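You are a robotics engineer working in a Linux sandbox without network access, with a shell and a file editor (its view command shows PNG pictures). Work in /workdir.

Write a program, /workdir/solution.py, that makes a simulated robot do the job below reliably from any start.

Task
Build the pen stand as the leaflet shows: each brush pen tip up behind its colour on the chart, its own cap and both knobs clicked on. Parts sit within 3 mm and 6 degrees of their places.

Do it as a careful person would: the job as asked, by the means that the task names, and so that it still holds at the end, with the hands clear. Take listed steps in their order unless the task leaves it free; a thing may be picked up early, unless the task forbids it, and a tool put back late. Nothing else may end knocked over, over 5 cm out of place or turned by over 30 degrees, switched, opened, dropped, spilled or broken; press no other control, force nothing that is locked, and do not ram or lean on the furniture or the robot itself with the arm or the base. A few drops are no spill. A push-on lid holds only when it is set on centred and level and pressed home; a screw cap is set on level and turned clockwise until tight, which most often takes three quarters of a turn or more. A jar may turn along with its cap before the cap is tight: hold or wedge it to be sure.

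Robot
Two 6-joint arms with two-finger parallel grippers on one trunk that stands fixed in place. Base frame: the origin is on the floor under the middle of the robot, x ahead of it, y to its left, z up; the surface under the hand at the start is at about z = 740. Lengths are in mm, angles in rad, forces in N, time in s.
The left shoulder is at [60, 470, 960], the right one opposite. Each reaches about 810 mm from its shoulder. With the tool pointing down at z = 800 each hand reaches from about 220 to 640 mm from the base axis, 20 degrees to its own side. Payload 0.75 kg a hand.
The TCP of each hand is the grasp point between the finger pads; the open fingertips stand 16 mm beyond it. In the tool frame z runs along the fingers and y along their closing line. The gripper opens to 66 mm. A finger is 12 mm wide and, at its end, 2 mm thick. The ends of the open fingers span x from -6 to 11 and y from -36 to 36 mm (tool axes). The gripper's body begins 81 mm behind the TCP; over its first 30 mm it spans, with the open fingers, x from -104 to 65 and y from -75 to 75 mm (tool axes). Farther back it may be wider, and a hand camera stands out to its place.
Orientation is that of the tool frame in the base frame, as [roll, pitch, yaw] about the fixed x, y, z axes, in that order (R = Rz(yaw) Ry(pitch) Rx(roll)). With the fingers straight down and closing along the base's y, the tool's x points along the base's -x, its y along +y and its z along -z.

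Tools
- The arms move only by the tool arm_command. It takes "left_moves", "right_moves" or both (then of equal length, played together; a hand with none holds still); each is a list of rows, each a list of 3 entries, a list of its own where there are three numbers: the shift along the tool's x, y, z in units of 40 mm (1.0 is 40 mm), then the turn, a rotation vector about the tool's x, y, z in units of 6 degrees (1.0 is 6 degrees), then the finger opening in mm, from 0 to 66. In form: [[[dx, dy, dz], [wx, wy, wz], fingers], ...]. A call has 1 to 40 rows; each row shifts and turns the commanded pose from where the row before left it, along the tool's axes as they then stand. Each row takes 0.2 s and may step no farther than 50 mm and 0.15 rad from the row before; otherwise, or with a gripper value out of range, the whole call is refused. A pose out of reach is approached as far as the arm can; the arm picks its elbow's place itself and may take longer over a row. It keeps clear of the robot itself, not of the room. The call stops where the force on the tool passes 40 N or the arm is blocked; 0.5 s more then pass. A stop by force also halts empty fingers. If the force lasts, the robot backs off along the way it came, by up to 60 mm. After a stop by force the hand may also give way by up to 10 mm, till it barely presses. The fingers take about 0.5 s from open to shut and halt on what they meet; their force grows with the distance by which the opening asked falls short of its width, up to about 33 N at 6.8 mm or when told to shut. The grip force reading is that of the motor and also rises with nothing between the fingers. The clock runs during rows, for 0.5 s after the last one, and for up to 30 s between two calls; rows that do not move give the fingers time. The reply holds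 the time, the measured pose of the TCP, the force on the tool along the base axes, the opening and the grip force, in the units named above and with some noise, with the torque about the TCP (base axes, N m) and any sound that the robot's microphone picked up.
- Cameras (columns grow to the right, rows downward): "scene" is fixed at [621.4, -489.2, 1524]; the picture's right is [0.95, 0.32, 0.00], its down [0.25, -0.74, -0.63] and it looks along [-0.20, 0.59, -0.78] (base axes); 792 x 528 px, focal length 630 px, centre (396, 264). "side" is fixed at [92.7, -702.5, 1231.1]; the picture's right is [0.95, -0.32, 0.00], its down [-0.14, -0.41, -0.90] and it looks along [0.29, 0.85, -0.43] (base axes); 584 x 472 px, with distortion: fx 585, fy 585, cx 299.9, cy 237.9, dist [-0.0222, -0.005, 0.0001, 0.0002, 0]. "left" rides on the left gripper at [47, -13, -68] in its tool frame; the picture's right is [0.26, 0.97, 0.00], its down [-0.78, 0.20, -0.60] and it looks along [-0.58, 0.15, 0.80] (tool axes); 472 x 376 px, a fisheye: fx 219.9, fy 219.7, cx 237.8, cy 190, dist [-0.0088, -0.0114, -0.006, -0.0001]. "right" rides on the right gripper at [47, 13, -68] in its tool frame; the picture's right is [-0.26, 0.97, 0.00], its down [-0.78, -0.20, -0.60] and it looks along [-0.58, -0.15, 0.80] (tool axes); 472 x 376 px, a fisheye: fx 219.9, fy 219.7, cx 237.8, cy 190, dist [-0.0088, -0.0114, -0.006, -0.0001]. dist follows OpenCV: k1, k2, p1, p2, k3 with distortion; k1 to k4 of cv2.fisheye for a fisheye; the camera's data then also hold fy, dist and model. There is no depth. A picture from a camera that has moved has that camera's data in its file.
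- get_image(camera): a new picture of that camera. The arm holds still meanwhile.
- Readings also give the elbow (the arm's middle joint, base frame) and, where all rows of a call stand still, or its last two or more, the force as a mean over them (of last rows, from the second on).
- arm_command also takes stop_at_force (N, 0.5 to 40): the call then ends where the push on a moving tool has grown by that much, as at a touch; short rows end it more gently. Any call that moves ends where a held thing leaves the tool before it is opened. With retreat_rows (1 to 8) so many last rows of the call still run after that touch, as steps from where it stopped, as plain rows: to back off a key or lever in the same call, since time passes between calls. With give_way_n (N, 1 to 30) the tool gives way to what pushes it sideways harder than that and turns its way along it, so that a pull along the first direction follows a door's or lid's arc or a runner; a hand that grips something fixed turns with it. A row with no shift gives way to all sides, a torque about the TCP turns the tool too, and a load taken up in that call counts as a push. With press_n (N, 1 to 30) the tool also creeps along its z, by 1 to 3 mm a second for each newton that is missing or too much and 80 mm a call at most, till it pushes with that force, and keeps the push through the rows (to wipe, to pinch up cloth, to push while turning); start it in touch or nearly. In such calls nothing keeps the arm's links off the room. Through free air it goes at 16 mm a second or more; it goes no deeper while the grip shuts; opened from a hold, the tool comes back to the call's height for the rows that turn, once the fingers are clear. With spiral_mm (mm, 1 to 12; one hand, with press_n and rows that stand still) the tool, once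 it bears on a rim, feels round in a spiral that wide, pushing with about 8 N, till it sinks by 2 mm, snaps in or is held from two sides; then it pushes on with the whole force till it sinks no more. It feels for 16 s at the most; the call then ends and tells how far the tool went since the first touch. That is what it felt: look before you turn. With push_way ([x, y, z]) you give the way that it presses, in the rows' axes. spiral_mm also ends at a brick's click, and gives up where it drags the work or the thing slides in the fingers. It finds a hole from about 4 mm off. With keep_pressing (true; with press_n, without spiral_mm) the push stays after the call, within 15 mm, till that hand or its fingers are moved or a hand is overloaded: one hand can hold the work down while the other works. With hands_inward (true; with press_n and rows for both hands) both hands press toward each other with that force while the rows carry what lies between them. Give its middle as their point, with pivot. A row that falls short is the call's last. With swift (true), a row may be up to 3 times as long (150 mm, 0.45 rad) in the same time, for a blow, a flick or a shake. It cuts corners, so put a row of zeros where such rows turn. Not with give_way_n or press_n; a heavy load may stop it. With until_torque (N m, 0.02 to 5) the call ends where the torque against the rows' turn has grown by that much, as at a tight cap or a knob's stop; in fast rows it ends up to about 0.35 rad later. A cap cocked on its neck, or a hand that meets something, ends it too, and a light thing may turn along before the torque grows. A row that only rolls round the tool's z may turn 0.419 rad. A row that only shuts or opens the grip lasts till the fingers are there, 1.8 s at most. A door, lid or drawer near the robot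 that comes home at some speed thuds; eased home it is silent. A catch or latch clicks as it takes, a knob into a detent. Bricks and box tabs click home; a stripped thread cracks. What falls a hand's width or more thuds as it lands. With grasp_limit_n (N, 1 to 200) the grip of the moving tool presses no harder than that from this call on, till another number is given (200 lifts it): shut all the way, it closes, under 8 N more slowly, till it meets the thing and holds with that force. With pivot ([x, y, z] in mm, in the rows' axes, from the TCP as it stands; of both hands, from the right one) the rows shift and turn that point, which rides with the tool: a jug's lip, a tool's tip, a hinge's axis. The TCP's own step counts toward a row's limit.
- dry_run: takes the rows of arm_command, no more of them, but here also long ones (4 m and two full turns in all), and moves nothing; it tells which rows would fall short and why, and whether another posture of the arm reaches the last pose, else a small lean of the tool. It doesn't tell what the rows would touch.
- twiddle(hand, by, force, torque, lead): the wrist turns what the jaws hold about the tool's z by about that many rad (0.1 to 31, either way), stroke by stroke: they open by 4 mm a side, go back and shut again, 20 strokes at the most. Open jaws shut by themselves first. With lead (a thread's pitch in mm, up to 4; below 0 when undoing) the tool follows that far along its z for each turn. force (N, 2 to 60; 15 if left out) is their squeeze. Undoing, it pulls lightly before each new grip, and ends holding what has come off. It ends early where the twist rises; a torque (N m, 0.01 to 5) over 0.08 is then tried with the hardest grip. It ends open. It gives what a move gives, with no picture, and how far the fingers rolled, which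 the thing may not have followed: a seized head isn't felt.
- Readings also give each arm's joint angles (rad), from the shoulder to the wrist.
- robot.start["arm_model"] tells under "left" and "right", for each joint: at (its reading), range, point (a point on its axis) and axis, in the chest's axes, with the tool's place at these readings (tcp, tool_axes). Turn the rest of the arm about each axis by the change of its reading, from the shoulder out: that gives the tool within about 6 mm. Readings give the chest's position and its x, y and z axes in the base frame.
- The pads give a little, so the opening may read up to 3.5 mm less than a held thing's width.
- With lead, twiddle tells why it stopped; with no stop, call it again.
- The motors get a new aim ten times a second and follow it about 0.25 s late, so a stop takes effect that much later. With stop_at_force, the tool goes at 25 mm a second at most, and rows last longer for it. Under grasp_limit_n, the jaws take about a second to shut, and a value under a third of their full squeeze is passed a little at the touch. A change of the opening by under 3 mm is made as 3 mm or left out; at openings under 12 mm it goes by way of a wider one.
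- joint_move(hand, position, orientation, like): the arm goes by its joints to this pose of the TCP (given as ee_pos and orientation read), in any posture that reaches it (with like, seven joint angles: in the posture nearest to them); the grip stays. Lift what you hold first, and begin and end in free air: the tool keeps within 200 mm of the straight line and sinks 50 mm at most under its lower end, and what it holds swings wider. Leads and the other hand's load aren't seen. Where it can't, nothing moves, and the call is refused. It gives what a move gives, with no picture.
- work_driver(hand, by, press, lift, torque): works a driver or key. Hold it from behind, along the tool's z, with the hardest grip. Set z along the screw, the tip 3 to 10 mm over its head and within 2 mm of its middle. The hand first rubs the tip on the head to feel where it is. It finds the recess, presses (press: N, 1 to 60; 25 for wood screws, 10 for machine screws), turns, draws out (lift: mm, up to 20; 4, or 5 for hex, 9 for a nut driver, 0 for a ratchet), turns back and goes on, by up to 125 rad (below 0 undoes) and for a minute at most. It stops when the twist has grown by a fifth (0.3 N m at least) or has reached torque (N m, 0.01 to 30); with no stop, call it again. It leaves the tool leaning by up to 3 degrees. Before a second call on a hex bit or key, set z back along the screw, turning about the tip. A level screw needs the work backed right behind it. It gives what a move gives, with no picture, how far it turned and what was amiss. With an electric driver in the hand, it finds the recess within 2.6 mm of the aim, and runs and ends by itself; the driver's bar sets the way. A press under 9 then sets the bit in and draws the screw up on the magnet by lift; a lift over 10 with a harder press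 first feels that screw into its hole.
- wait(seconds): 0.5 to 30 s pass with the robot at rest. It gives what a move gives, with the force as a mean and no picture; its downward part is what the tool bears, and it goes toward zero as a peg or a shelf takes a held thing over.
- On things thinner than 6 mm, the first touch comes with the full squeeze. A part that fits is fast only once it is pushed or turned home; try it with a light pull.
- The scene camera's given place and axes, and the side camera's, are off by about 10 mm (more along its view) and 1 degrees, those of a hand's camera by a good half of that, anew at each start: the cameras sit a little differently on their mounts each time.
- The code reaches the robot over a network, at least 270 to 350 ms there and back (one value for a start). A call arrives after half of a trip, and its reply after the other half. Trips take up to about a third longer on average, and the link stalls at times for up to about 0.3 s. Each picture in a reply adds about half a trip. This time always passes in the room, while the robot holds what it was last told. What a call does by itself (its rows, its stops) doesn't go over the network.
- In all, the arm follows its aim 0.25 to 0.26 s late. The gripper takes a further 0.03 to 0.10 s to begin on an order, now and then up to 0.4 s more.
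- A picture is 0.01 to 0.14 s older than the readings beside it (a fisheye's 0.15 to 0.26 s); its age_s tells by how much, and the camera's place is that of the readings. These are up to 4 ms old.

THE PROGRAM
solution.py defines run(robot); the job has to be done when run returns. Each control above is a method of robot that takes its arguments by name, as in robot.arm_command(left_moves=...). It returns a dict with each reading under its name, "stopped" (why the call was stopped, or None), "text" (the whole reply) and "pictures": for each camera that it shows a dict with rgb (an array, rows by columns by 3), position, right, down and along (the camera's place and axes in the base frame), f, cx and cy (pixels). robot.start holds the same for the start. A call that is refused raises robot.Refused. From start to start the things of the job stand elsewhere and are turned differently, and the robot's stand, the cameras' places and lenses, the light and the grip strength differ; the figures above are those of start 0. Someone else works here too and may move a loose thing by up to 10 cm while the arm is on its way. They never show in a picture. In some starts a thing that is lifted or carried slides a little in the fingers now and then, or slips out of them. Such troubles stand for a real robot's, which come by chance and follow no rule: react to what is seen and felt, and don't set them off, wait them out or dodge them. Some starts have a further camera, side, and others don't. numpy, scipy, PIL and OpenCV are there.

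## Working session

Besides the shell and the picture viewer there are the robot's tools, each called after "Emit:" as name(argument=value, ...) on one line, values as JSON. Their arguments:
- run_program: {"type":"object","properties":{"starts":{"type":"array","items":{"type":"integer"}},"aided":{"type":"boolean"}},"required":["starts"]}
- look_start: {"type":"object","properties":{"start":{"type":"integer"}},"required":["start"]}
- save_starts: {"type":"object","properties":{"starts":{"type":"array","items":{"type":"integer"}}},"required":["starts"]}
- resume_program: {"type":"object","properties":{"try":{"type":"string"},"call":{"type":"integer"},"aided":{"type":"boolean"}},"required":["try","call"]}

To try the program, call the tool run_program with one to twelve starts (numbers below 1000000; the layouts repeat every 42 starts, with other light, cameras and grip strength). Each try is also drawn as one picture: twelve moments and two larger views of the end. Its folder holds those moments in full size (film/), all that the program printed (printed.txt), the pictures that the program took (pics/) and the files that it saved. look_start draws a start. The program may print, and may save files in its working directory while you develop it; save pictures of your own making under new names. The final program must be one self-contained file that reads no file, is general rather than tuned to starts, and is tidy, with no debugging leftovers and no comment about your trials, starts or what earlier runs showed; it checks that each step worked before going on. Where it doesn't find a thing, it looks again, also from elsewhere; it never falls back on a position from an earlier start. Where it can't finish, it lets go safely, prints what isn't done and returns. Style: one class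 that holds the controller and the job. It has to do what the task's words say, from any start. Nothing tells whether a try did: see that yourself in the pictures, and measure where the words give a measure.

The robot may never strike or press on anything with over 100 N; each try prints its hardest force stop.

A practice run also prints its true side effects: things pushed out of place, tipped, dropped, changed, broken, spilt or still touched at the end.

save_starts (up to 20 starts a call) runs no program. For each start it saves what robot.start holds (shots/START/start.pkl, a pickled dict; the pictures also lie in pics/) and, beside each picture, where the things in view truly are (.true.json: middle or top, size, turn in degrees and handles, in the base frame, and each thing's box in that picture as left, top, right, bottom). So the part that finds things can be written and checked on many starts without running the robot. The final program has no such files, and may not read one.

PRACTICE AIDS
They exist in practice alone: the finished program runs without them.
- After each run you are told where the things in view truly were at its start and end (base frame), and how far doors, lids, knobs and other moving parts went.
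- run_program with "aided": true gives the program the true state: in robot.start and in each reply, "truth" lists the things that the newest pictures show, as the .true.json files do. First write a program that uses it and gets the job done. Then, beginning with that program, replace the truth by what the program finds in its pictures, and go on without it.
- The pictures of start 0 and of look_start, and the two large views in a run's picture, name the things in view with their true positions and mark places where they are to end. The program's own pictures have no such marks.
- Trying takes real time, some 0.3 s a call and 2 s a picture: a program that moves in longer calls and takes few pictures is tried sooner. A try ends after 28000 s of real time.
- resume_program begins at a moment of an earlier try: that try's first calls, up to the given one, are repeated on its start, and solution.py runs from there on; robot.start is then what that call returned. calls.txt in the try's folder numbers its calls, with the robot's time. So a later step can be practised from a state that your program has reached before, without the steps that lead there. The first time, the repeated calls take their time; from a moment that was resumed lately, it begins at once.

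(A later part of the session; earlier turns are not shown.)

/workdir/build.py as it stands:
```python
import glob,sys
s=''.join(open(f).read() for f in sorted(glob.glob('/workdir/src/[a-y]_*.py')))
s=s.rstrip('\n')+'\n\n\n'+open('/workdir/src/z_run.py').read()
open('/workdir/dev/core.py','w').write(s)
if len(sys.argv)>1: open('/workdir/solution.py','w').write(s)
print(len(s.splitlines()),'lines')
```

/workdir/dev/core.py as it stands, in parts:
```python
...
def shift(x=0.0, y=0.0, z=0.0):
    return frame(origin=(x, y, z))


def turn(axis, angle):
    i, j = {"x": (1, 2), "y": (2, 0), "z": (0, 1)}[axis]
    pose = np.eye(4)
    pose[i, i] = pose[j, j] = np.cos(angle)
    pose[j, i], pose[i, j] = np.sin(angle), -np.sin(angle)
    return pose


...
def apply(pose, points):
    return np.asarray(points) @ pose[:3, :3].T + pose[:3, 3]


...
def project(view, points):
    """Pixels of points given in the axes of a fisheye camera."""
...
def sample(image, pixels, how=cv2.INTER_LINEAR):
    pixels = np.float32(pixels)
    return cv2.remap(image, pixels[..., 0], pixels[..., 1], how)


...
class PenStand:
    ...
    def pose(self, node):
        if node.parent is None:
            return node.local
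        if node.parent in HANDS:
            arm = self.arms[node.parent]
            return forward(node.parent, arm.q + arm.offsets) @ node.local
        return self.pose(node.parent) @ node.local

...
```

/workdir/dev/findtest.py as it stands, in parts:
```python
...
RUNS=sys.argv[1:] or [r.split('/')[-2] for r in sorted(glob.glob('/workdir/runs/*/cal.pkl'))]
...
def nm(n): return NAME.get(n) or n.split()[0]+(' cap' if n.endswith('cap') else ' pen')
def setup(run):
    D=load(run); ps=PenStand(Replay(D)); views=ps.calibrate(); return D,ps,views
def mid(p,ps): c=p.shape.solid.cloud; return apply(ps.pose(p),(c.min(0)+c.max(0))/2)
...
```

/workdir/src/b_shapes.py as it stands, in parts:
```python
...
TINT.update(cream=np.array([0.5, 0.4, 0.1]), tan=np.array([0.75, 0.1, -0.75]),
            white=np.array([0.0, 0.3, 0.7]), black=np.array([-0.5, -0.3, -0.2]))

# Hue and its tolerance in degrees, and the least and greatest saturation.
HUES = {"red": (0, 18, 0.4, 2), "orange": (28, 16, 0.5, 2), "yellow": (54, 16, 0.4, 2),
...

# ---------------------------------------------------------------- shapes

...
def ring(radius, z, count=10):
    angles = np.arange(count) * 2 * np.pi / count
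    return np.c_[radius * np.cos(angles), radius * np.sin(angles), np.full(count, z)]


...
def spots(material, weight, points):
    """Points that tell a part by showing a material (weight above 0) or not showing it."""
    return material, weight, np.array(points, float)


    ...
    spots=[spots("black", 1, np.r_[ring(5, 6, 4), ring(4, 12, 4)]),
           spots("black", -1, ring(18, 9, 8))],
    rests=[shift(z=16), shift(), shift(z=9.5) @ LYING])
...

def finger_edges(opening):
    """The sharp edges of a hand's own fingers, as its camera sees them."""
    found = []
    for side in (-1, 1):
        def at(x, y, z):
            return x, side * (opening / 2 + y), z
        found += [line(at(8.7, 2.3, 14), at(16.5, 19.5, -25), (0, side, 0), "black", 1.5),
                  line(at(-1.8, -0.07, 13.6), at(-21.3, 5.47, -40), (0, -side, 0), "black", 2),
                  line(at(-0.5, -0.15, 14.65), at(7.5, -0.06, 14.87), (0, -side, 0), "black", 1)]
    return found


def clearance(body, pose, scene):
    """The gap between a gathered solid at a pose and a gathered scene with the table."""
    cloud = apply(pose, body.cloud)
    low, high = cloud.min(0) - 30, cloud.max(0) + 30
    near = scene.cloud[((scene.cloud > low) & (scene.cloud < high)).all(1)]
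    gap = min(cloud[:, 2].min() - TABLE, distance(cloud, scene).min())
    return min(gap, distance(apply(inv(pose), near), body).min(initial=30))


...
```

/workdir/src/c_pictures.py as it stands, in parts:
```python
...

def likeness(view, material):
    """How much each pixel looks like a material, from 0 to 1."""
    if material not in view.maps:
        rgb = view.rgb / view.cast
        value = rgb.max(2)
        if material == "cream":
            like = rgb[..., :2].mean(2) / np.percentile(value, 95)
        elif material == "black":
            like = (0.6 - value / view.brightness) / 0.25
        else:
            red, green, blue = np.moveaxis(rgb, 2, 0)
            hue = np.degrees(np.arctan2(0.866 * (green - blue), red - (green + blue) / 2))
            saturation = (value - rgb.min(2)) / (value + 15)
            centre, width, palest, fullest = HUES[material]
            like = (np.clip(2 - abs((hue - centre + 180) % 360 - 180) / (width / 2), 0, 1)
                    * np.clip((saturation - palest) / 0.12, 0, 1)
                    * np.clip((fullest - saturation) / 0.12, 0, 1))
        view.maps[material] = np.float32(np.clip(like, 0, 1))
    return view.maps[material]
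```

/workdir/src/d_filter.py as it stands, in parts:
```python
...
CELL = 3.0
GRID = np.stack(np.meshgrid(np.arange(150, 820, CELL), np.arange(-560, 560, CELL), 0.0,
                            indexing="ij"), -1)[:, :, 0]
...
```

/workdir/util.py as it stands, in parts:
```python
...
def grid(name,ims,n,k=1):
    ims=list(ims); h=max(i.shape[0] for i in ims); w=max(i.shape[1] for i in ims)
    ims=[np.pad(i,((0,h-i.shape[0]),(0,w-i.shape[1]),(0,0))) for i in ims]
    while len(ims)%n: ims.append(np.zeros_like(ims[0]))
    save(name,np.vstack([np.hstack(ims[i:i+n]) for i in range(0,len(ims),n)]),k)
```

```bash
cd /workdir; cat > /tmp/b.py <<'E'
import sys; sys.path[:0]=['/workdir/dev']
from findtest import *
S={}; ims=[]
for run in RUNS:
    D,ps,views=setup(run); tr=D['start']['truth']; tr=tr['things'] if isinstance(tr,dict) else tr
    g=mid(ps.foot,ps)-tr[0]['centre']
    for x in tr:
        n=nm(x['name']); c=np.array(x['centre'])+g; a=radians(x['yaw']+90); d=np.array([np.cos(a),np.sin(a),0])
        if n in('foot','chart'): continue
        P=c+30*d if 'pen' in n else c+[0,0,4]+16*np.array([d[1],-d[0],0]) if n=='deck' else c
        for v in sorted(views,key=lambda v:norm(v.pose[:3,3]-c))[:4]:
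            px=project(v,apply(inv(v.pose),P[None]))[None]
            if sample(v.free,px)[0,0]>.9:
                rgb=sample(v.rgb,px)[0,0]/v.cast; r,gr,b=rgb
                S.setdefault(n,[]).append((np.degrees(np.arctan2(.866*(gr-b),r-(gr+b)/2)),(rgb.max()-rgb.min())/(rgb.max()+15),rgb.max()/v.brightness))
    if run[4:] in('start19','start30','start24'):
        ims+=[views[i].lens['rgb'] for i in (2,4,7,8)]
for n,s in S.items(): s=np.array(s); print(n,len(s),*[np.percentile(s[:,k],[2,10,50,90,98]) for k in range(3)])
util.grid('a',ims,4)
E
OMP_NUM_THREADS=1 python3 /tmp/b.py
```

```text
pillar 53 [28.4  29.44 31.26 33.97 42.1 ] [0.37 0.47 0.52 0.57 0.59] [0.66 0.76 0.91 1.18 1.59]
deck 19 [38.82 40.29 48.22 62.84 70.14] [0.09 0.12 0.22 0.31 0.36] [1.1  1.15 1.29 1.38 1.51]
red pen 20 [-7.8  -1.76  0.77  1.94  2.28] [0.44 0.44 0.55 0.62 0.65] [1.13 1.17 1.3  1.47 1.98]
orange pen 19 [29.44 30.5  35.95 56.34 70.48] [0.22 0.31 0.55 0.64 0.7 ] [1.16 1.19 1.25 1.47 1.56]
yellow pen 22 [-65.38  55.02  59.28  66.4   91.67] [0.13 0.21 0.49 0.62 0.67] [1.17 1.18 1.34 1.59 2.47]
green pen 20 [118.87 119.27 121.28 126.17 134.44] [0.39 0.42 0.47 0.52 0.52] [1.02 1.07 1.15 1.34 2.03]
blue pen 19 [-164.81 -154.81 -142.58 -139.62 -138.65] [0.4  0.45 0.59 0.67 0.69] [1.19 1.23 1.29 1.8  2.84]
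purple pen 24 [-105.48 -100.64  -89.02  -84.76  -83.23] [0.39 0.41 0.46 0.51 0.55] [1.05 1.07 1.2  2.14 2.94]
pink pen 20 [-132.66  -89.44  -42.23  -36.17  -35.1 ] [0.1  0.11 0.26 0.32 0.33] [1.2  1.21 1.33 1.54 2.51]
knob 57 [-156.89 -144.25  -93.52   44.47  151.14] [0.   0.01 0.04 0.07 0.11] [0.26 0.35 0.55 0.68 0.76]
red cap 20 [-7.05 -2.15  0.44  1.32  1.4 ] [0.4  0.49 0.67 0.75 0.75] [0.77 0.86 1.24 1.77 2.07]
orange cap 18 [22.39 22.87 30.93 37.75 52.03] [0.28 0.4  0.66 0.81 0.81] [0.9  1.02 1.26 1.66 1.94]
```

View /workdir/v/a.png

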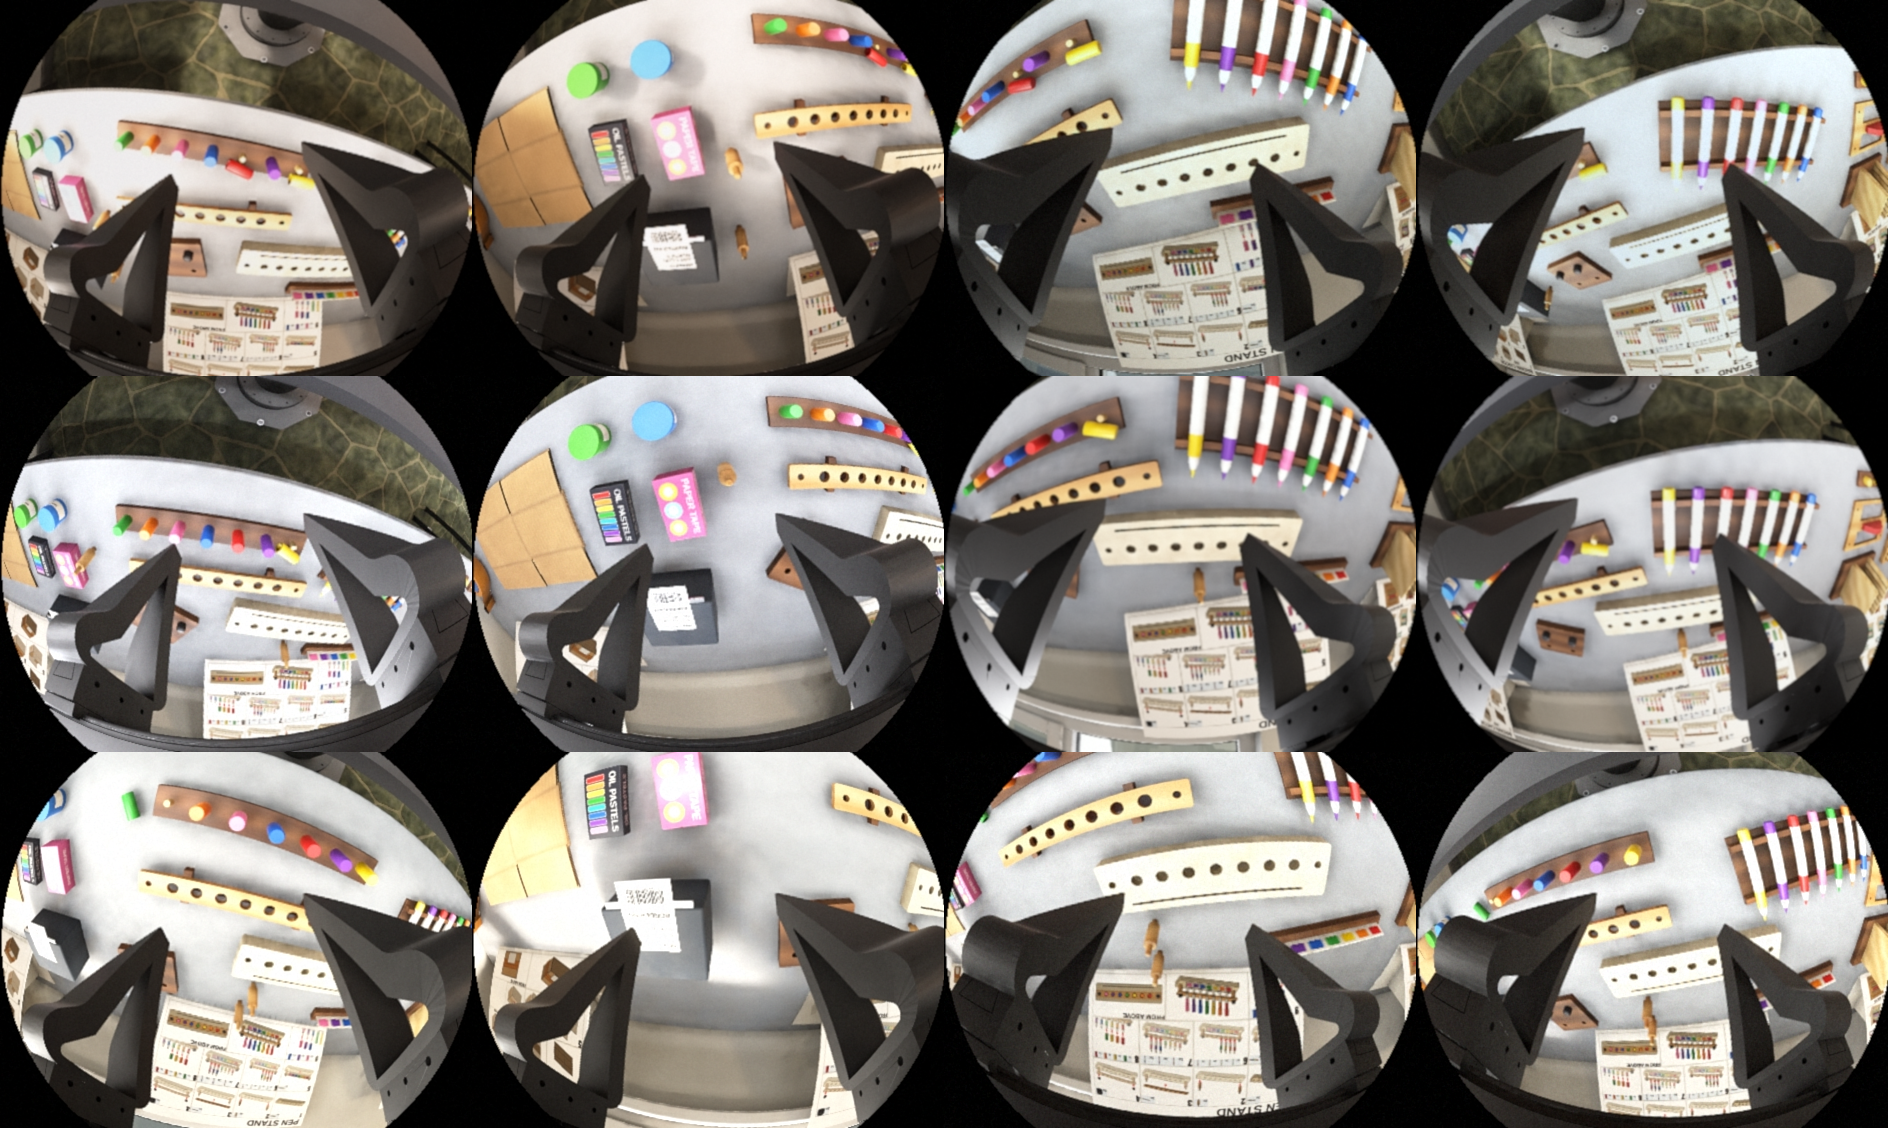

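```bash
cd /workdir/src; python3 - <<'E'
s=open('b_shapes.py').read()
a=s.index("# Hue and its tolerance"); b=s.index("# ---------------------------------------------------------------- shapes")
s=s[:a]+'''# Least and greatest hue in degrees and least and greatest saturation: first as the
# material is, then as it comes out where the picture is overexposed.
HUES = {"red": ((-9, 8, 0.5, 1), (-15, 12, 0.35, 1)),
        "orange": ((19, 35, 0.65, 1), (24, 60, 0.35, 1)),
        "yellow": ((45, 64, 0.5, 1), (52, 72, 0.25, 1)),
        "green": ((105, 145, 0.35, 1), (105, 150, 0.3, 1)),
        "blue": ((205, 232, 0.45, 1), (190, 230, 0.35, 1)),
        "purple": ((255, 288, 0.35, 1), (255, 292, 0.3, 1)),
        "pink": ((308, 340, 0.25, 0.6), (295, 340, 0.14, 0.6)),
        "tan": ((27, 44, 0.33, 0.62), (32, 65, 0.16, 0.55)),
        "brown": ((10, 27, 0.25, 0.62), (15, 30, 0.2, 0.4))}


'''+s[b:]
s=s.replace("white=np.array([0.0, 0.3, 0.7]), black=np.array([-0.5, -0.3, -0.2]))","white=np.array([0.0, 0.3, 0.7]), black=np.array([-1.0, -0.2, 0.5]),\n            dark=np.array([-0.5, -0.3, -0.2]))")
a=s.index("def finger_edges"); b=s.index("def clearance")
s=s[:a]+s[a:b].replace('"black"','"dark"')+s[b:]
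s=s.replace('''           spots("black", -1, ring(18, 9, 8))],''','''           spots("black", -1, ring(18, 9, 8)), spots("brown", 0.4, ring(19, 0, 8))],''')
open('b_shapes.py','w').write(s)
s=open('c_pictures.py').read()
a=s.index("def likeness")
s=s[:a]+'''def within(values, low, high, fringe):
    """1 from low to high, fading to 0 over a fringe."""
    return np.clip(1 + np.minimum(values - low, high - values) / fringe, 0, 1)


def likeness(view, material):
    """How much each pixel looks like a material, from 0 to 1."""
    if material not in view.maps:
        red, green, blue = rgb = np.moveaxis(view.rgb / view.cast, 2, 0)
        value = rgb.max(0)
        saturation = (value - rgb.min(0)) / (value + 15)
        if material == "cream":
            like = np.minimum((red + green) / 2 / np.percentile(value, 95), 1)
        elif material == "black":
            like = within(value / view.brightness, 0, 0.55, 0.25) * within(saturation, 0, 0.15, 0.1)
        else:
            hue = np.degrees(np.arctan2(0.866 * (green - blue), red - (green + blue) / 2))
            plain, burnt = (within((hue - low + 90) % 360 - 90, 0, high - low, 7)
                            * within(saturation, palest, fullest, 0.1)
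                            for low, high, palest, fullest in HUES[material])
            like = np.where(view.rgb.max(2) > 243, 0.8 * burnt, plain)
        view.maps[material] = np.float32(like)
    return view.maps[material]


'''
open('c_pictures.py','w').write(s)
s=open('d_filter.py').read()
s=s.replace("np.arange(-560, 560, CELL)","np.arange(-560, 520, CELL)").replace("np.arange(150, 820, CELL)","np.arange(180, 820, CELL)")
open('d_filter.py','w').write(s)
E
cd /workdir; python3 build.py; cat > /tmp/b.py <<'E'
import sys; sys.path[:0]=['/workdir/dev']
from findtest import *
from scipy.optimize import minimize
ims=[]
for run in RUNS:
    D,ps,views=setup(run); F=ps.pose(ps.foot)[:3,3]
    def rect(p,us,vs,blur):
        T=shift(F[0]+p[0],F[1],740)@turn('z',radians(p[1]))@turn('y',radians(p[2]))
        X=apply(T,np.stack(np.broadcast_arrays(0,us[None],vs[:,None]),-1)); I=[];W=[]
        for v in views:
            px=project(v,apply(inv(v.pose),X)); I.append(sample(v.rgb,px)); W.append(sample(v.free,px))
        return np.array(I),np.array(W)
    def cost(p,blur):
        I,W=rect(p,np.arange(-130,130,2.),np.arange(20,260,2.),blur); I=I.mean(3)
        I=np.array([cv2.GaussianBlur(i,(0,0),blur)-cv2.GaussianBlur(i,(0,0),4*blur) for i in I]); I=np.tanh(I/10)*W
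        return -((I.sum(0)**2).sum()-(I**2).sum())/1e4
    best=min(((x,a,l) for x in range(110,240,6) for a in(-8,0,8) for l in(25,35)),key=lambda p:cost(p,2))
    p=minimize(cost,best,args=(1,),method='Nelder-Mead',options=dict(initial_simplex=np.array(best)+np.r_[[[0,0,0]],np.diag([5,4,4])],xatol=.3,fatol=.01)).x
    I,W=rect(p,np.arange(300,-300,-2.),np.arange(400,-20,-2.),1)
    im=np.uint8((I*W[...,None]).sum(0)/(W.sum(0)[...,None]+.01)).copy(); im[::25,::25]=(255,0,0); im[:,150]=(0,0,255); im[200]=(0,0,255); ims.append(im)
    print(run,F,p,round(cost(p,1),2))
util.grid('a',ims,5)
E
OMP_NUM_THREADS=1 python3 /tmp/b.py
```

```text
1150 lines
008_start0 [467.64  84.95 763.81] [172.43   0.06  30.31] -30.92
008_start11 [558.43  65.87 764.27] [190.55  -4.46  31.03] -28.69
009_start14 [456.63  46.27 763.2 ] [184.57  -3.06  30.7 ] -21.46
009_start19 [554.87 102.78 764.12] [164.64   5.88  30.78] -20.51
009_start24 [560.06  95.72 764.8 ] [167.52   7.51  30.86] -23.86
009_start27 [461.75  64.32 763.51] [195.64  -5.78  30.39] -25.33
009_start3 [509.93  38.71 763.7 ] [206.1   -6.94  30.11] -29.35
009_start30 [478.9   97.5  763.92] [194.    -2.44  30.87] -20.11
009_start5 [513.03 117.23 763.79] [180.17  -5.85  31.31] -16.62
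009_start9 [516.59 -28.62 764.57] [195.81  -7.97  30.52] -26.69
```

View /workdir/v/a.png

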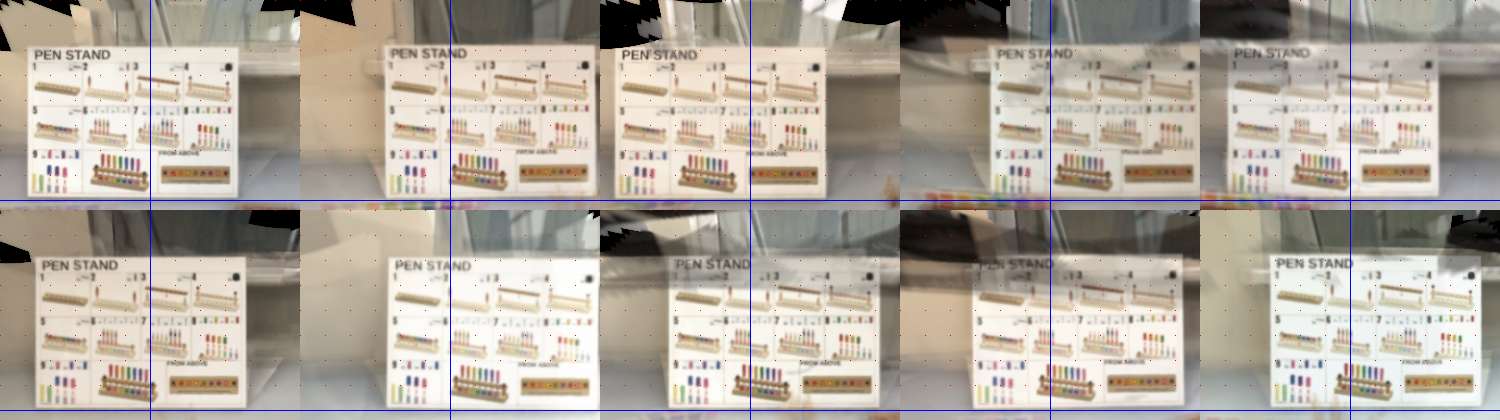

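```bash
cd /workdir; ls; ls src dev runs; wc -l src/*; cat src/a_geometry.py
```

```text
__pycache__
build.py
dev
pics
runs
shots
solution.py
src
start0
util.py
v
dev:
__pycache__
core.py
dbg.py
findtest.py
fit1.py
fit2.py
fit3.py
fit4.py
foot.pkl
kin.py
off.py
tap.py

runs:
004_start0
005_start0
005_start42
006_start0
007_start0
008_start0
008_start11
008_start3
008_start9
009_start14
009_start19
009_start24
009_start27
009_start3
009_start30
009_start5
009_start9

src:
a_geometry.py
b_shapes.py
c_pictures.py
d_filter.py
e_motion.py
f_find.py
z_run.py
  163 src/a_geometry.py
  277 src/b_shapes.py
  156 src/c_pictures.py
  239 src/d_filter.py
  156 src/e_motion.py
  156 src/f_find.py
    2 src/z_run.py
 1149 total
"""Builds the pen stand with two arms, guided by the two hand cameras.

Models of the parts are fitted to the edges in the pictures. One Kalman filter
holds the places of all parts along with the errors of the joints and of the
camera mounts, so the robot calibrates itself while it works. Lengths are in mm,
poses are 4 x 4 matrices, and a small motion is a shift followed by a rotation
vector, both in the axes of the thing that moves.
"""
from functools import lru_cache
from itertools import product
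from types import SimpleNamespace

import cv2
import numpy as np
from numpy import radians
from numpy.linalg import inv, norm
from scipy.linalg import block_diag
from scipy.spatial import ConvexHull
from scipy.spatial.transform import Rotation

TABLE = 740.0
HANDS = ("left", "right")
OTHER = {"left": "right", "right": "left"}
SIDE = {"left": -1.0, "right": 1.0}
OPEN = 66.0


class Record(SimpleNamespace):
    """A bag of values that equals only itself."""
    __eq__, __ne__, __hash__ = object.__eq__, object.__ne__, object.__hash__


class Trouble(Exception):
    """A step did not work out."""


# ---------------------------------------------------------------- poses

def frame(axes=np.eye(3), origin=(0, 0, 0)):
    pose = np.eye(4)
    pose[:3, :3], pose[:3, 3] = axes, origin
    return pose


def shift(x=0.0, y=0.0, z=0.0):
    return frame(origin=(x, y, z))


def turn(axis, angle):
    i, j = {"x": (1, 2), "y": (2, 0), "z": (0, 1)}[axis]
    pose = np.eye(4)
    pose[i, i] = pose[j, j] = np.cos(angle)
    pose[j, i], pose[i, j] = np.sin(angle), -np.sin(angle)
    return pose


def motion(step):
    return frame(cv2.Rodrigues(np.array(step[3:], float))[0], step[:3])


def between(a, b):
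    """The motion that takes pose a to pose b."""
    step = inv(a) @ b
    return np.r_[step[:3, 3], Rotation.from_matrix(step[:3, :3]).as_rotvec()]


def adjoint(pose):
    """Carries a small motion from the axes of a pose to those it is given in."""
    x, y, z = pose[:3, 3]
    out = block_diag(pose[:3, :3], pose[:3, :3])
    out[:3, 3:] = np.array([[0, -z, y], [z, 0, -x], [-y, x, 0]]) @ pose[:3, :3]
    return out


def apply(pose, points):
    return np.asarray(points) @ pose[:3, :3].T + pose[:3, 3]


def unit(vectors):
    return vectors / (norm(vectors, axis=-1, keepdims=True) + 1e-12)


def spread(mm, degrees):
    """Standard deviations of a pose, one or three for the shift and for the turn."""
    return np.r_[np.ones(3) * mm, np.ones(3) * radians(degrees)]


# ---------------------------------------------------------------- the arms

UPPER_ARM, FOREARM, WRIST_TO_TCP, ELBOW_BEND = 305.9, 300.0, 199.7, 0.197
LOWEST = np.array([-3.0, -1.75, 0.1, -2.9, 0.25, -2.9])
HIGHEST = np.array([3.0, 1.19, 3.0, 2.9, 2.1, 2.9])
REACH = 596.0


def shoulder(hand):
    return np.array([60.0, -470.0 * SIDE[hand], 960.0])


def links(hand, q):
    """The frames at the six joints, and the tool's pose."""
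    side = SIDE[hand]
    steps = (shift(*shoulder(hand)) @ turn("z", side * q[0]),
             turn("y", q[1] + ELBOW_BEND),
             shift(z=UPPER_ARM) @ turn("y", q[2] - ELBOW_BEND),
             shift(z=FOREARM) @ turn("z", side * q[3]),
             turn("y", q[4]), turn("z", side * q[5]), shift(z=WRIST_TO_TCP))
    frames = [steps[0]]
    for step in steps[1:]:
        frames.append(frames[-1] @ step)
    return frames


def forward(hand, q):
    return links(hand, q)[-1]


def jacobian(hand, q):
    """The tool's small motion for a turn of each joint."""
    *joints, tool = links(hand, q)
    up, across = np.array([0, 0, 0, 0, 0, SIDE[hand]]), np.array([0, 0, 0, 0, 1, 0])
    back = inv(tool)
    return np.array([adjoint(back @ joint) @ axis for joint, axis in
                     zip(joints, (up, across, across, up, across, up))]).T


def inverse(hand, tool, reach=REACH):
    """Joint angles for a pose of the tool, or None if there are none."""
    side = SIDE[hand]
    x, y, z = wrist = tool[:3, 3] - WRIST_TO_TCP * tool[:3, 2] - shoulder(hand)
    span = norm(wrist)
    if not 170 < span < reach:
        return None
    heading, pitch = np.arctan2(y, x), np.arctan2(np.hypot(x, y), z)
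    excess = UPPER_ARM ** 2 - FOREARM ** 2
    upper = pitch - np.arccos((span ** 2 + excess) / (2 * UPPER_ARM * span)) - ELBOW_BEND
    lower = pitch + np.arccos((span ** 2 - excess) / (2 * FOREARM * span))
    m = (turn("z", heading) @ turn("y", lower)).T @ tool
    q = np.array([side * heading, upper, lower - upper, side * np.arctan2(m[1, 2], m[0, 2]),
                  np.arccos(np.clip(m[2, 2], -1, 1)), side * np.arctan2(m[2, 1], -m[2, 0])])
    slack = 0.1 * (reach > REACH)
    return q if (q > LOWEST - slack).all() and (q < HIGHEST + slack).all() else None


def pointing(heading, lean, roll=0.0):
    """The tool leaning from straight down toward a heading, all in degrees."""
    return (turn("z", radians(heading)) @ turn("y", radians(180 - lean))
            @ turn("z", radians(roll)))


def rest_posture(hand):
    return inverse(hand, shift(340, -330 * SIDE[hand], 1000) @ pointing(0, 10))


def subdivided(hand, a, b, pace):
    """Postures from after a up to b, no farther apart than one row may step."""
    probes = [forward(hand, q) for q in np.linspace(a, b, 5)]
    steps = np.array([between(*pair) for pair in zip(probes, probes[1:])])
    count = max(4 * norm(steps[:, :3], axis=1).max() / pace, abs(b - a).max() / 0.18,
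                4 * norm(steps[:, 3:], axis=1).max() / 0.125)
    return np.linspace(a, b, int(count) + 2)[1:]
```

```bash
cd /workdir; cat src/b_shapes.py
```

```text
# ---------------------------------------------------------------- materials

COLOURS = ("red", "orange", "yellow", "green", "blue", "purple", "pink")
PAINT = {"red": (215, 45, 40), "orange": (240, 135, 40), "yellow": (240, 215, 55),
         "green": (60, 165, 65), "blue": (40, 100, 205), "purple": (130, 55, 185),
         "pink": (240, 125, 185)}

# For each material, the mix of red, green and blue that drops across its outline.
TINT = {name: unit(np.array(rgb) - np.mean(rgb)) for name, rgb in PAINT.items()}
TINT.update(cream=np.array([0.5, 0.4, 0.1]), tan=np.array([0.75, 0.1, -0.75]),
            white=np.array([0.0, 0.3, 0.7]), black=np.array([-1.0, -0.2, 0.5]),
            dark=np.array([-0.5, -0.3, -0.2]))

# Least and greatest hue in degrees and least and greatest saturation: first as the
# material is, then as it comes out where the picture is overexposed.
HUES = {"red": ((-9, 8, 0.5, 1), (-15, 12, 0.35, 1)),
        "orange": ((19, 35, 0.65, 1), (24, 60, 0.35, 1)),
        "yellow": ((45, 64, 0.5, 1), (52, 72, 0.25, 1)),
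        "green": ((105, 145, 0.35, 1), (105, 150, 0.3, 1)),
        "blue": ((205, 232, 0.45, 1), (190, 230, 0.35, 1)),
        "purple": ((255, 288, 0.35, 1), (255, 292, 0.3, 1)),
        "pink": ((308, 340, 0.25, 0.6), (295, 340, 0.14, 0.6)),
        "tan": ((27, 44, 0.33, 0.62), (32, 65, 0.16, 0.55)),
        "brown": ((10, 27, 0.25, 0.62), (15, 30, 0.2, 0.4))}


# ---------------------------------------------------------------- shapes

def oblong(x0, x1, y0, y1, z):
    return np.array([(x0, y0, z), (x1, y0, z), (x1, y1, z), (x0, y1, z)], float)


def ring(radius, z, count=10):
    angles = np.arange(count) * 2 * np.pi / count
    return np.c_[radius * np.cos(angles), radius * np.sin(angles), np.full(count, z)]


def block(x0, x1, y0, y1, z0, z1):
    return oblong(x0, x1, y0, y1, z0), oblong(x0, x1, y0, y1, z1)


def drum(radius, z0, z1, top_radius=None):
    return ring(1.03 * radius, z0), ring(1.03 * (top_radius or radius), z1)


def solid(*pieces, pitch=7.0):
    """Convex pieces, each between two polygons, as planes and as points on their edges."""
    planes, cloud = [], []
    for low, high in pieces:
        planes.append(np.unique(ConvexHull(np.r_[low, high]).equations.round(4), axis=0))
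        for a, b in zip(np.r_[low, low, high],
                        np.r_[high, np.roll(low, 1, 0), np.roll(high, 1, 0)]):
            cloud.append(np.linspace(a, b, int(norm(b - a) / pitch) + 1, endpoint=False))
    return Record(planes=planes, cloud=np.unique(np.vstack(cloud), axis=0))


def gather(posed):
    """Joins (solid, pose) pairs into one solid with its planes in one table."""
    planes, cloud = [], []
    for body, pose in posed:
        back = inv(pose)
        planes += [piece @ back for piece in body.planes]
        cloud.append(apply(pose, body.cloud))
    return Record(planes=planes, cloud=np.vstack(cloud), table=np.vstack(planes),
                  starts=np.cumsum([0] + [len(piece) for piece in planes[:-1]]))


def distance(points, body):
    """How far each point at least lies from a gathered solid; below 0 inside."""
    heights = np.float32(body.table) @ np.float32(np.c_[points, np.ones(len(points))].T)
    ends = np.r_[body.starts[1:], len(heights)]
    return np.min([heights[a:b].max(0) for a, b in zip(body.starts, ends)], 0)


def hidden(eye, points, body):
    """Which points a gathered solid hides from the eye."""
    rays = points - eye
    rays *= 1 - 2.5 / norm(rays, axis=1, keepdims=True)
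    height = (body.table @ np.r_[eye, 1])[:, None]
    slope = body.table[:, :3] @ rays.T + 1e-9
    crossing = -height / slope
    enter = np.maximum.reduceat(np.where(slope < 0, crossing, 0), body.starts)
    leave = np.minimum.reduceat(np.where(slope > 0, crossing, 1), body.starts)
    return (np.maximum(enter, 0) < np.minimum(leave, 1)).any(0)


def line(a, b, outward, material, pitch=2.5):
    """Samples of an edge: points, tangents, the way out of the material, the material."""
    a, b = np.array(a, float), np.array(b, float)
    count = int(np.clip(norm(b - a) / pitch, 1, 36))
    points = a + (b - a) * (np.arange(count)[:, None] + 0.5) / count
    return points, np.tile(unit(b - a), (count, 1)), np.tile(outward, (count, 1)), material


def hole(x, y, z, radius):
    inward = -ring(1, 0, 16)
    return (x, y, z) - radius * inward, np.cross((0, 0, 1), inward), inward, "cream"


def turned_edges(profile, eye):
    """What shows of a turned part: its outline and the borders of its colours."""
    faces = [(np.array(a[:2], float), np.array(b[:2], float), a[2])
             for a, b in zip(profile, profile[1:])]
    around, up = ring(1, 0, 24), np.array([0.0, 0, 1])
    ways = [unit(b - a) for a, b, _ in faces]
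    seen = [way[1] * (around @ eye - a[0]) - way[0] * (eye[2] - a[1]) > 0
            for way, (a, _, _) in zip(ways, faces)]
    edges = []
    for k, (a, b, material) in enumerate(faces):
        dr, dz = ways[k]
        cosine = (a[0] + dr * (eye[2] - a[1]) / max(dz, 1e-6)) / np.hypot(*eye[:2])
        if abs(cosine) < 1 and norm(b - a) > 3:
            for angle in np.arctan2(eye[1], eye[0]) + np.arccos(cosine) * np.array([-1, 1]):
                out = np.array([np.cos(angle), np.sin(angle), 0])
                edges.append(line(a[0] * out + a[1] * up, b[0] * out + b[1] * up,
                                  dz * out - dr * up, material, 2.0))
        for step, (radius, z) in ((-1, a), (1, b)):
            if radius > 2:
                j = k + step
                convex = step * (dr * ways[j][1] - dz * ways[j][0]) > 0
                border = material in COLOURS and faces[j][2] != material
                out = around[seen[k] & np.where(seen[j], border, convex)]
                edges.append((radius * out + z * up, np.cross(up, out),
                              step * (dr * out + dz * up), material))
    return edges


def turned(profile, *pieces, **more):
    """A round part. Its profile lists (radius, height, material up to the next entry)."""
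    return Record(edges=lambda eye: turned_edges(profile, eye), solid=solid(*pieces),
                  round=True, **more)


def plate(length, width, low, high, material, marks, **more):
    """A flat part, seen by the outline of its top and by the marks on that."""
    corners = oblong(-length / 2, length / 2, -width / 2, width / 2, high)

    def edges(eye):
        found = list(marks)
        for a, b in zip(corners, np.roll(corners, -1, 0)):
            way = unit(b - a)
            out = np.cross(way, (0, 0, 1))
            found.append(line(a + 5 * way, b - 5 * way, out,
                              "cream" if out @ (eye - a) > 0 else material, 5.0))
        return found if eye[2] > high + 10 else []

    body = solid(block(-length / 2, length / 2, -width / 2, width / 2, low, high))
    return Record(edges=edges, solid=body, round=False, **more)


def chart_edges(eye):
    y = 1.5 * np.sign(eye[1])
    found = [line((-109, -y, 40), (109, -y, 40), (0, -y, 1), "cream", 5.0),
             line((-109, y, 0), (109, y, 0), (0, 0, -1), "cream", 5.0)]
    found += [line((x, y, 3), (x, y, 37), (x, 0, 0), "cream") for x in (-112, 112)]
    for x, colour in zip(PEN_X, COLOURS if y < 0 else ()):
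        for s in (-1, 1):
            found += [line((x - 9, y, 26 + 9 * s), (x + 9, y, 26 + 9 * s), (0, 0, s), colour, 4),
                      line((x + 12 * s, y, 20), (x + 12 * s, y, 32), (s, 0, 0), colour, 4)]
    return found


def spots(material, weight, points):
    """Points that tell a part by showing a material (weight above 0) or not showing it."""
    return material, weight, np.array(points, float)


def column(z0, z1, count=4):
    return np.linspace((0, 0, z0), (0, 0, z1), count)


def sleeve(radius, z0, z1):
    return np.vstack([ring(radius, z, 4) for z in np.linspace(z0, z1, 3)])


# The foot's frame lies in the middle of its top: x along the holes, the slot toward -y.
PEN_X = 32.0 * np.arange(-3, 4)
PILLAR_X = (-130.0, 130.0)
ROW_Y, SLOT_Y = 8.0, -26.0
HOLE_DEPTH, DECK_Z, DECK_THICKNESS = 12.0, 40.0, 8.0
LYING = turn("y", np.pi / 2)

FOOT = plate(
    294, 76, -24, 0, "cream",
    [hole(x, ROW_Y, 0, 7.5) for x in PEN_X] + [hole(x, ROW_Y, 0, 5) for x in PILLAR_X]
    + [line((-110, SLOT_Y + 1.8 * s, 0), (110, SLOT_Y + 1.8 * s, 0), (0, -s, 0), "cream", 8)
       for s in (-1, 1)],
    spots=[spots("cream", 1, [(x, y, 0) for x in 32 * np.arange(-3.5, 4) for y in (-12, 8, 30)]
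                 + [(x, y, 0) for x in (-141, 141) for y in (-28, -10, 28)]),
           spots("cream", -0.5, [(x, ROW_Y, 0) for x in (*PEN_X, *PILLAR_X)]),
           spots("cream", -0.5, [(x, y, 0) for x in (-154, 154) for y in (-25, 0, 25)]
                 + [(x, y, 0) for x in PEN_X for y in (-45, 45)])],
    rests=[shift(z=24)])
DECK = plate(
    290, 32, 0, 8, "tan",
    [hole(x, 0, 8, 7.6) for x in PEN_X] + [hole(x, 0, 8, 4.4) for x in PILLAR_X],
    spots=[spots("tan", 1, [(x, y, 8) for x in (*32 * np.arange(-3.5, 4), -140, 140)
                            for y in (-10, 0, 10)]),
           spots("tan", -0.5, [(x, y, 8) for x in PEN_X for y in (-26, 26)]),
           spots("tan", -0.5, [(x, 0, 8) for x in (*PEN_X, -154, 154, -160, 160)])],
    rests=[shift(z=12)])
CHART = Record(
    edges=chart_edges, solid=solid(block(-112, 112, -1.5, 1.5, 0, 40)), round=False,
    spots=[spots(colour, 1 / 7, [(x + dx, -1.5, 26) for dx in (-6, 0, 6)])
           for x, colour in zip(PEN_X, COLOURS)],
    rests=[shift(z=5)])
PILLAR = turned(
    [(0, 0, "tan"), (4.6, 0, "tan"), (4.6, 12, "tan"), (9, 12, "tan"), (9, 52, "tan"),
     (4, 52, "tan"), (4, 69.5, "tan"), (2.5, 71.5, "tan"), (0, 71.5, None)],
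    drum(4.6, 0, 12), drum(9, 12, 52), drum(4, 52, 71.5),
    spots=[spots("tan", 1, column(14, 62, 5)), spots("tan", -1, sleeve(19, 16, 60))],
    rests=[shift(), shift(z=9) @ LYING])
KNOB = turned(
    [(0, 0, "black"), (9.5, 0, "black"), (9.5, 13, "black"), (8.4, 16, "black"),
     (5.5, 18, "black"), (0, 18, None)], drum(9.5, 0, 18),
    spots=[spots("black", 1, np.r_[ring(5, 6, 4), ring(4, 12, 4)]),
           spots("black", -1, ring(18, 9, 8)), spots("brown", 0.4, ring(19, 0, 8))],
    rests=[shift(z=16), shift(), shift(z=9.5) @ LYING])
PEN = {colour: turned(
    [(0, 0, colour), (6, 0, colour), (7, 1, colour), (7, 13, "white"), (7, 85, colour),
     (7, 112, "white"), (5.8, 112, "white"), (5.8, 119, "white"), (2.5, 128, colour),
     (0.5, 137, colour), (0, 137, None)], drum(7, 0, 112), drum(5.8, 112, 137, 1.5),
    spots=[spots(colour, 0.6, column(89, 108)), spots(colour, 0.4, column(4, 9, 2)),
           spots(colour, -0.6, column(25, 73)), spots(colour, -0.4, sleeve(15, 90, 108))],
    rests=[shift(z=18.5) @ LYING, shift(z=7) @ LYING]) for colour in COLOURS}
CAP = {colour: turned(
    [(0, 0, colour), (8.5, 0, colour), (8.5, 36, colour), (0, 36, None)], drum(8.5, 0, 36),
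    spots=[spots(colour, 1, column(5, 31)), spots(colour, -0.6, sleeve(17, 6, 30)),
           spots(colour, -0.4, [(0, 0, -12), (0, 0, 48)])],
    rests=[shift(z=10), shift(), shift(z=18.5) @ LYING, shift(z=8.5) @ LYING])
    for colour in COLOURS}


@lru_cache(maxsize=None)
def gripper(opening, whole=True):
    """The solid of a hand, or of its fingers alone, in its tool frame."""
    sections = [oblong(-1.5, 8.5, 0, 2, 15), oblong(-18, 17.6, 4, 21.7, -30),
                oblong(-30, 28, 0, 34, -62)]
    pieces = []
    for side in (-1, 1):
        cuts = [(section + (0, opening / 2, 0)) * (1, side, 1) for section in sections]
        pieces += zip(cuts, cuts[1:])
    reach = opening / 2 + 34
    body = (block(-30, 27, -reach, reach, -80, -62), block(-37, 32, -75, 75, -110, -79),
            block(-110, -37, -28, 28, -140, -92), block(32, 63, -28, 28, -105, -70),
            block(-40, 35, -38, 38, -225, -110))
    return solid(*pieces, *body * whole, pitch=10.0)


def finger_edges(opening):
    """The sharp edges of a hand's own fingers, as its camera sees them."""
    found = []
    for side in (-1, 1):
        def at(x, y, z):
            return x, side * (opening / 2 + y), z
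        found += [line(at(8.7, 2.3, 14), at(16.5, 19.5, -25), (0, side, 0), "dark", 1.5),
                  line(at(-1.8, -0.07, 13.6), at(-21.3, 5.47, -40), (0, -side, 0), "dark", 2),
                  line(at(-0.5, -0.15, 14.65), at(7.5, -0.06, 14.87), (0, -side, 0), "dark", 1)]
    return found


def clearance(body, pose, scene):
    """The gap between a gathered solid at a pose and a gathered scene with the table."""
    cloud = apply(pose, body.cloud)
    low, high = cloud.min(0) - 30, cloud.max(0) + 30
    near = scene.cloud[((scene.cloud > low) & (scene.cloud < high)).all(1)]
    gap = min(cloud[:, 2].min() - TABLE, distance(cloud, scene).min())
    return min(gap, distance(apply(inv(pose), near), body).min(initial=30))


def resting_error(shape, pose, mm, degrees):
    """How far a part that rests on something may be off a pose, in its own axes."""
    if pose[2, 2] > 0.8:
        return spread((mm, mm, 1.5), (1, 1, 0 if shape.round else degrees / 2))
    return spread((2, 1.5 * mm, mm), (1.5 * degrees, 2, 0))
```

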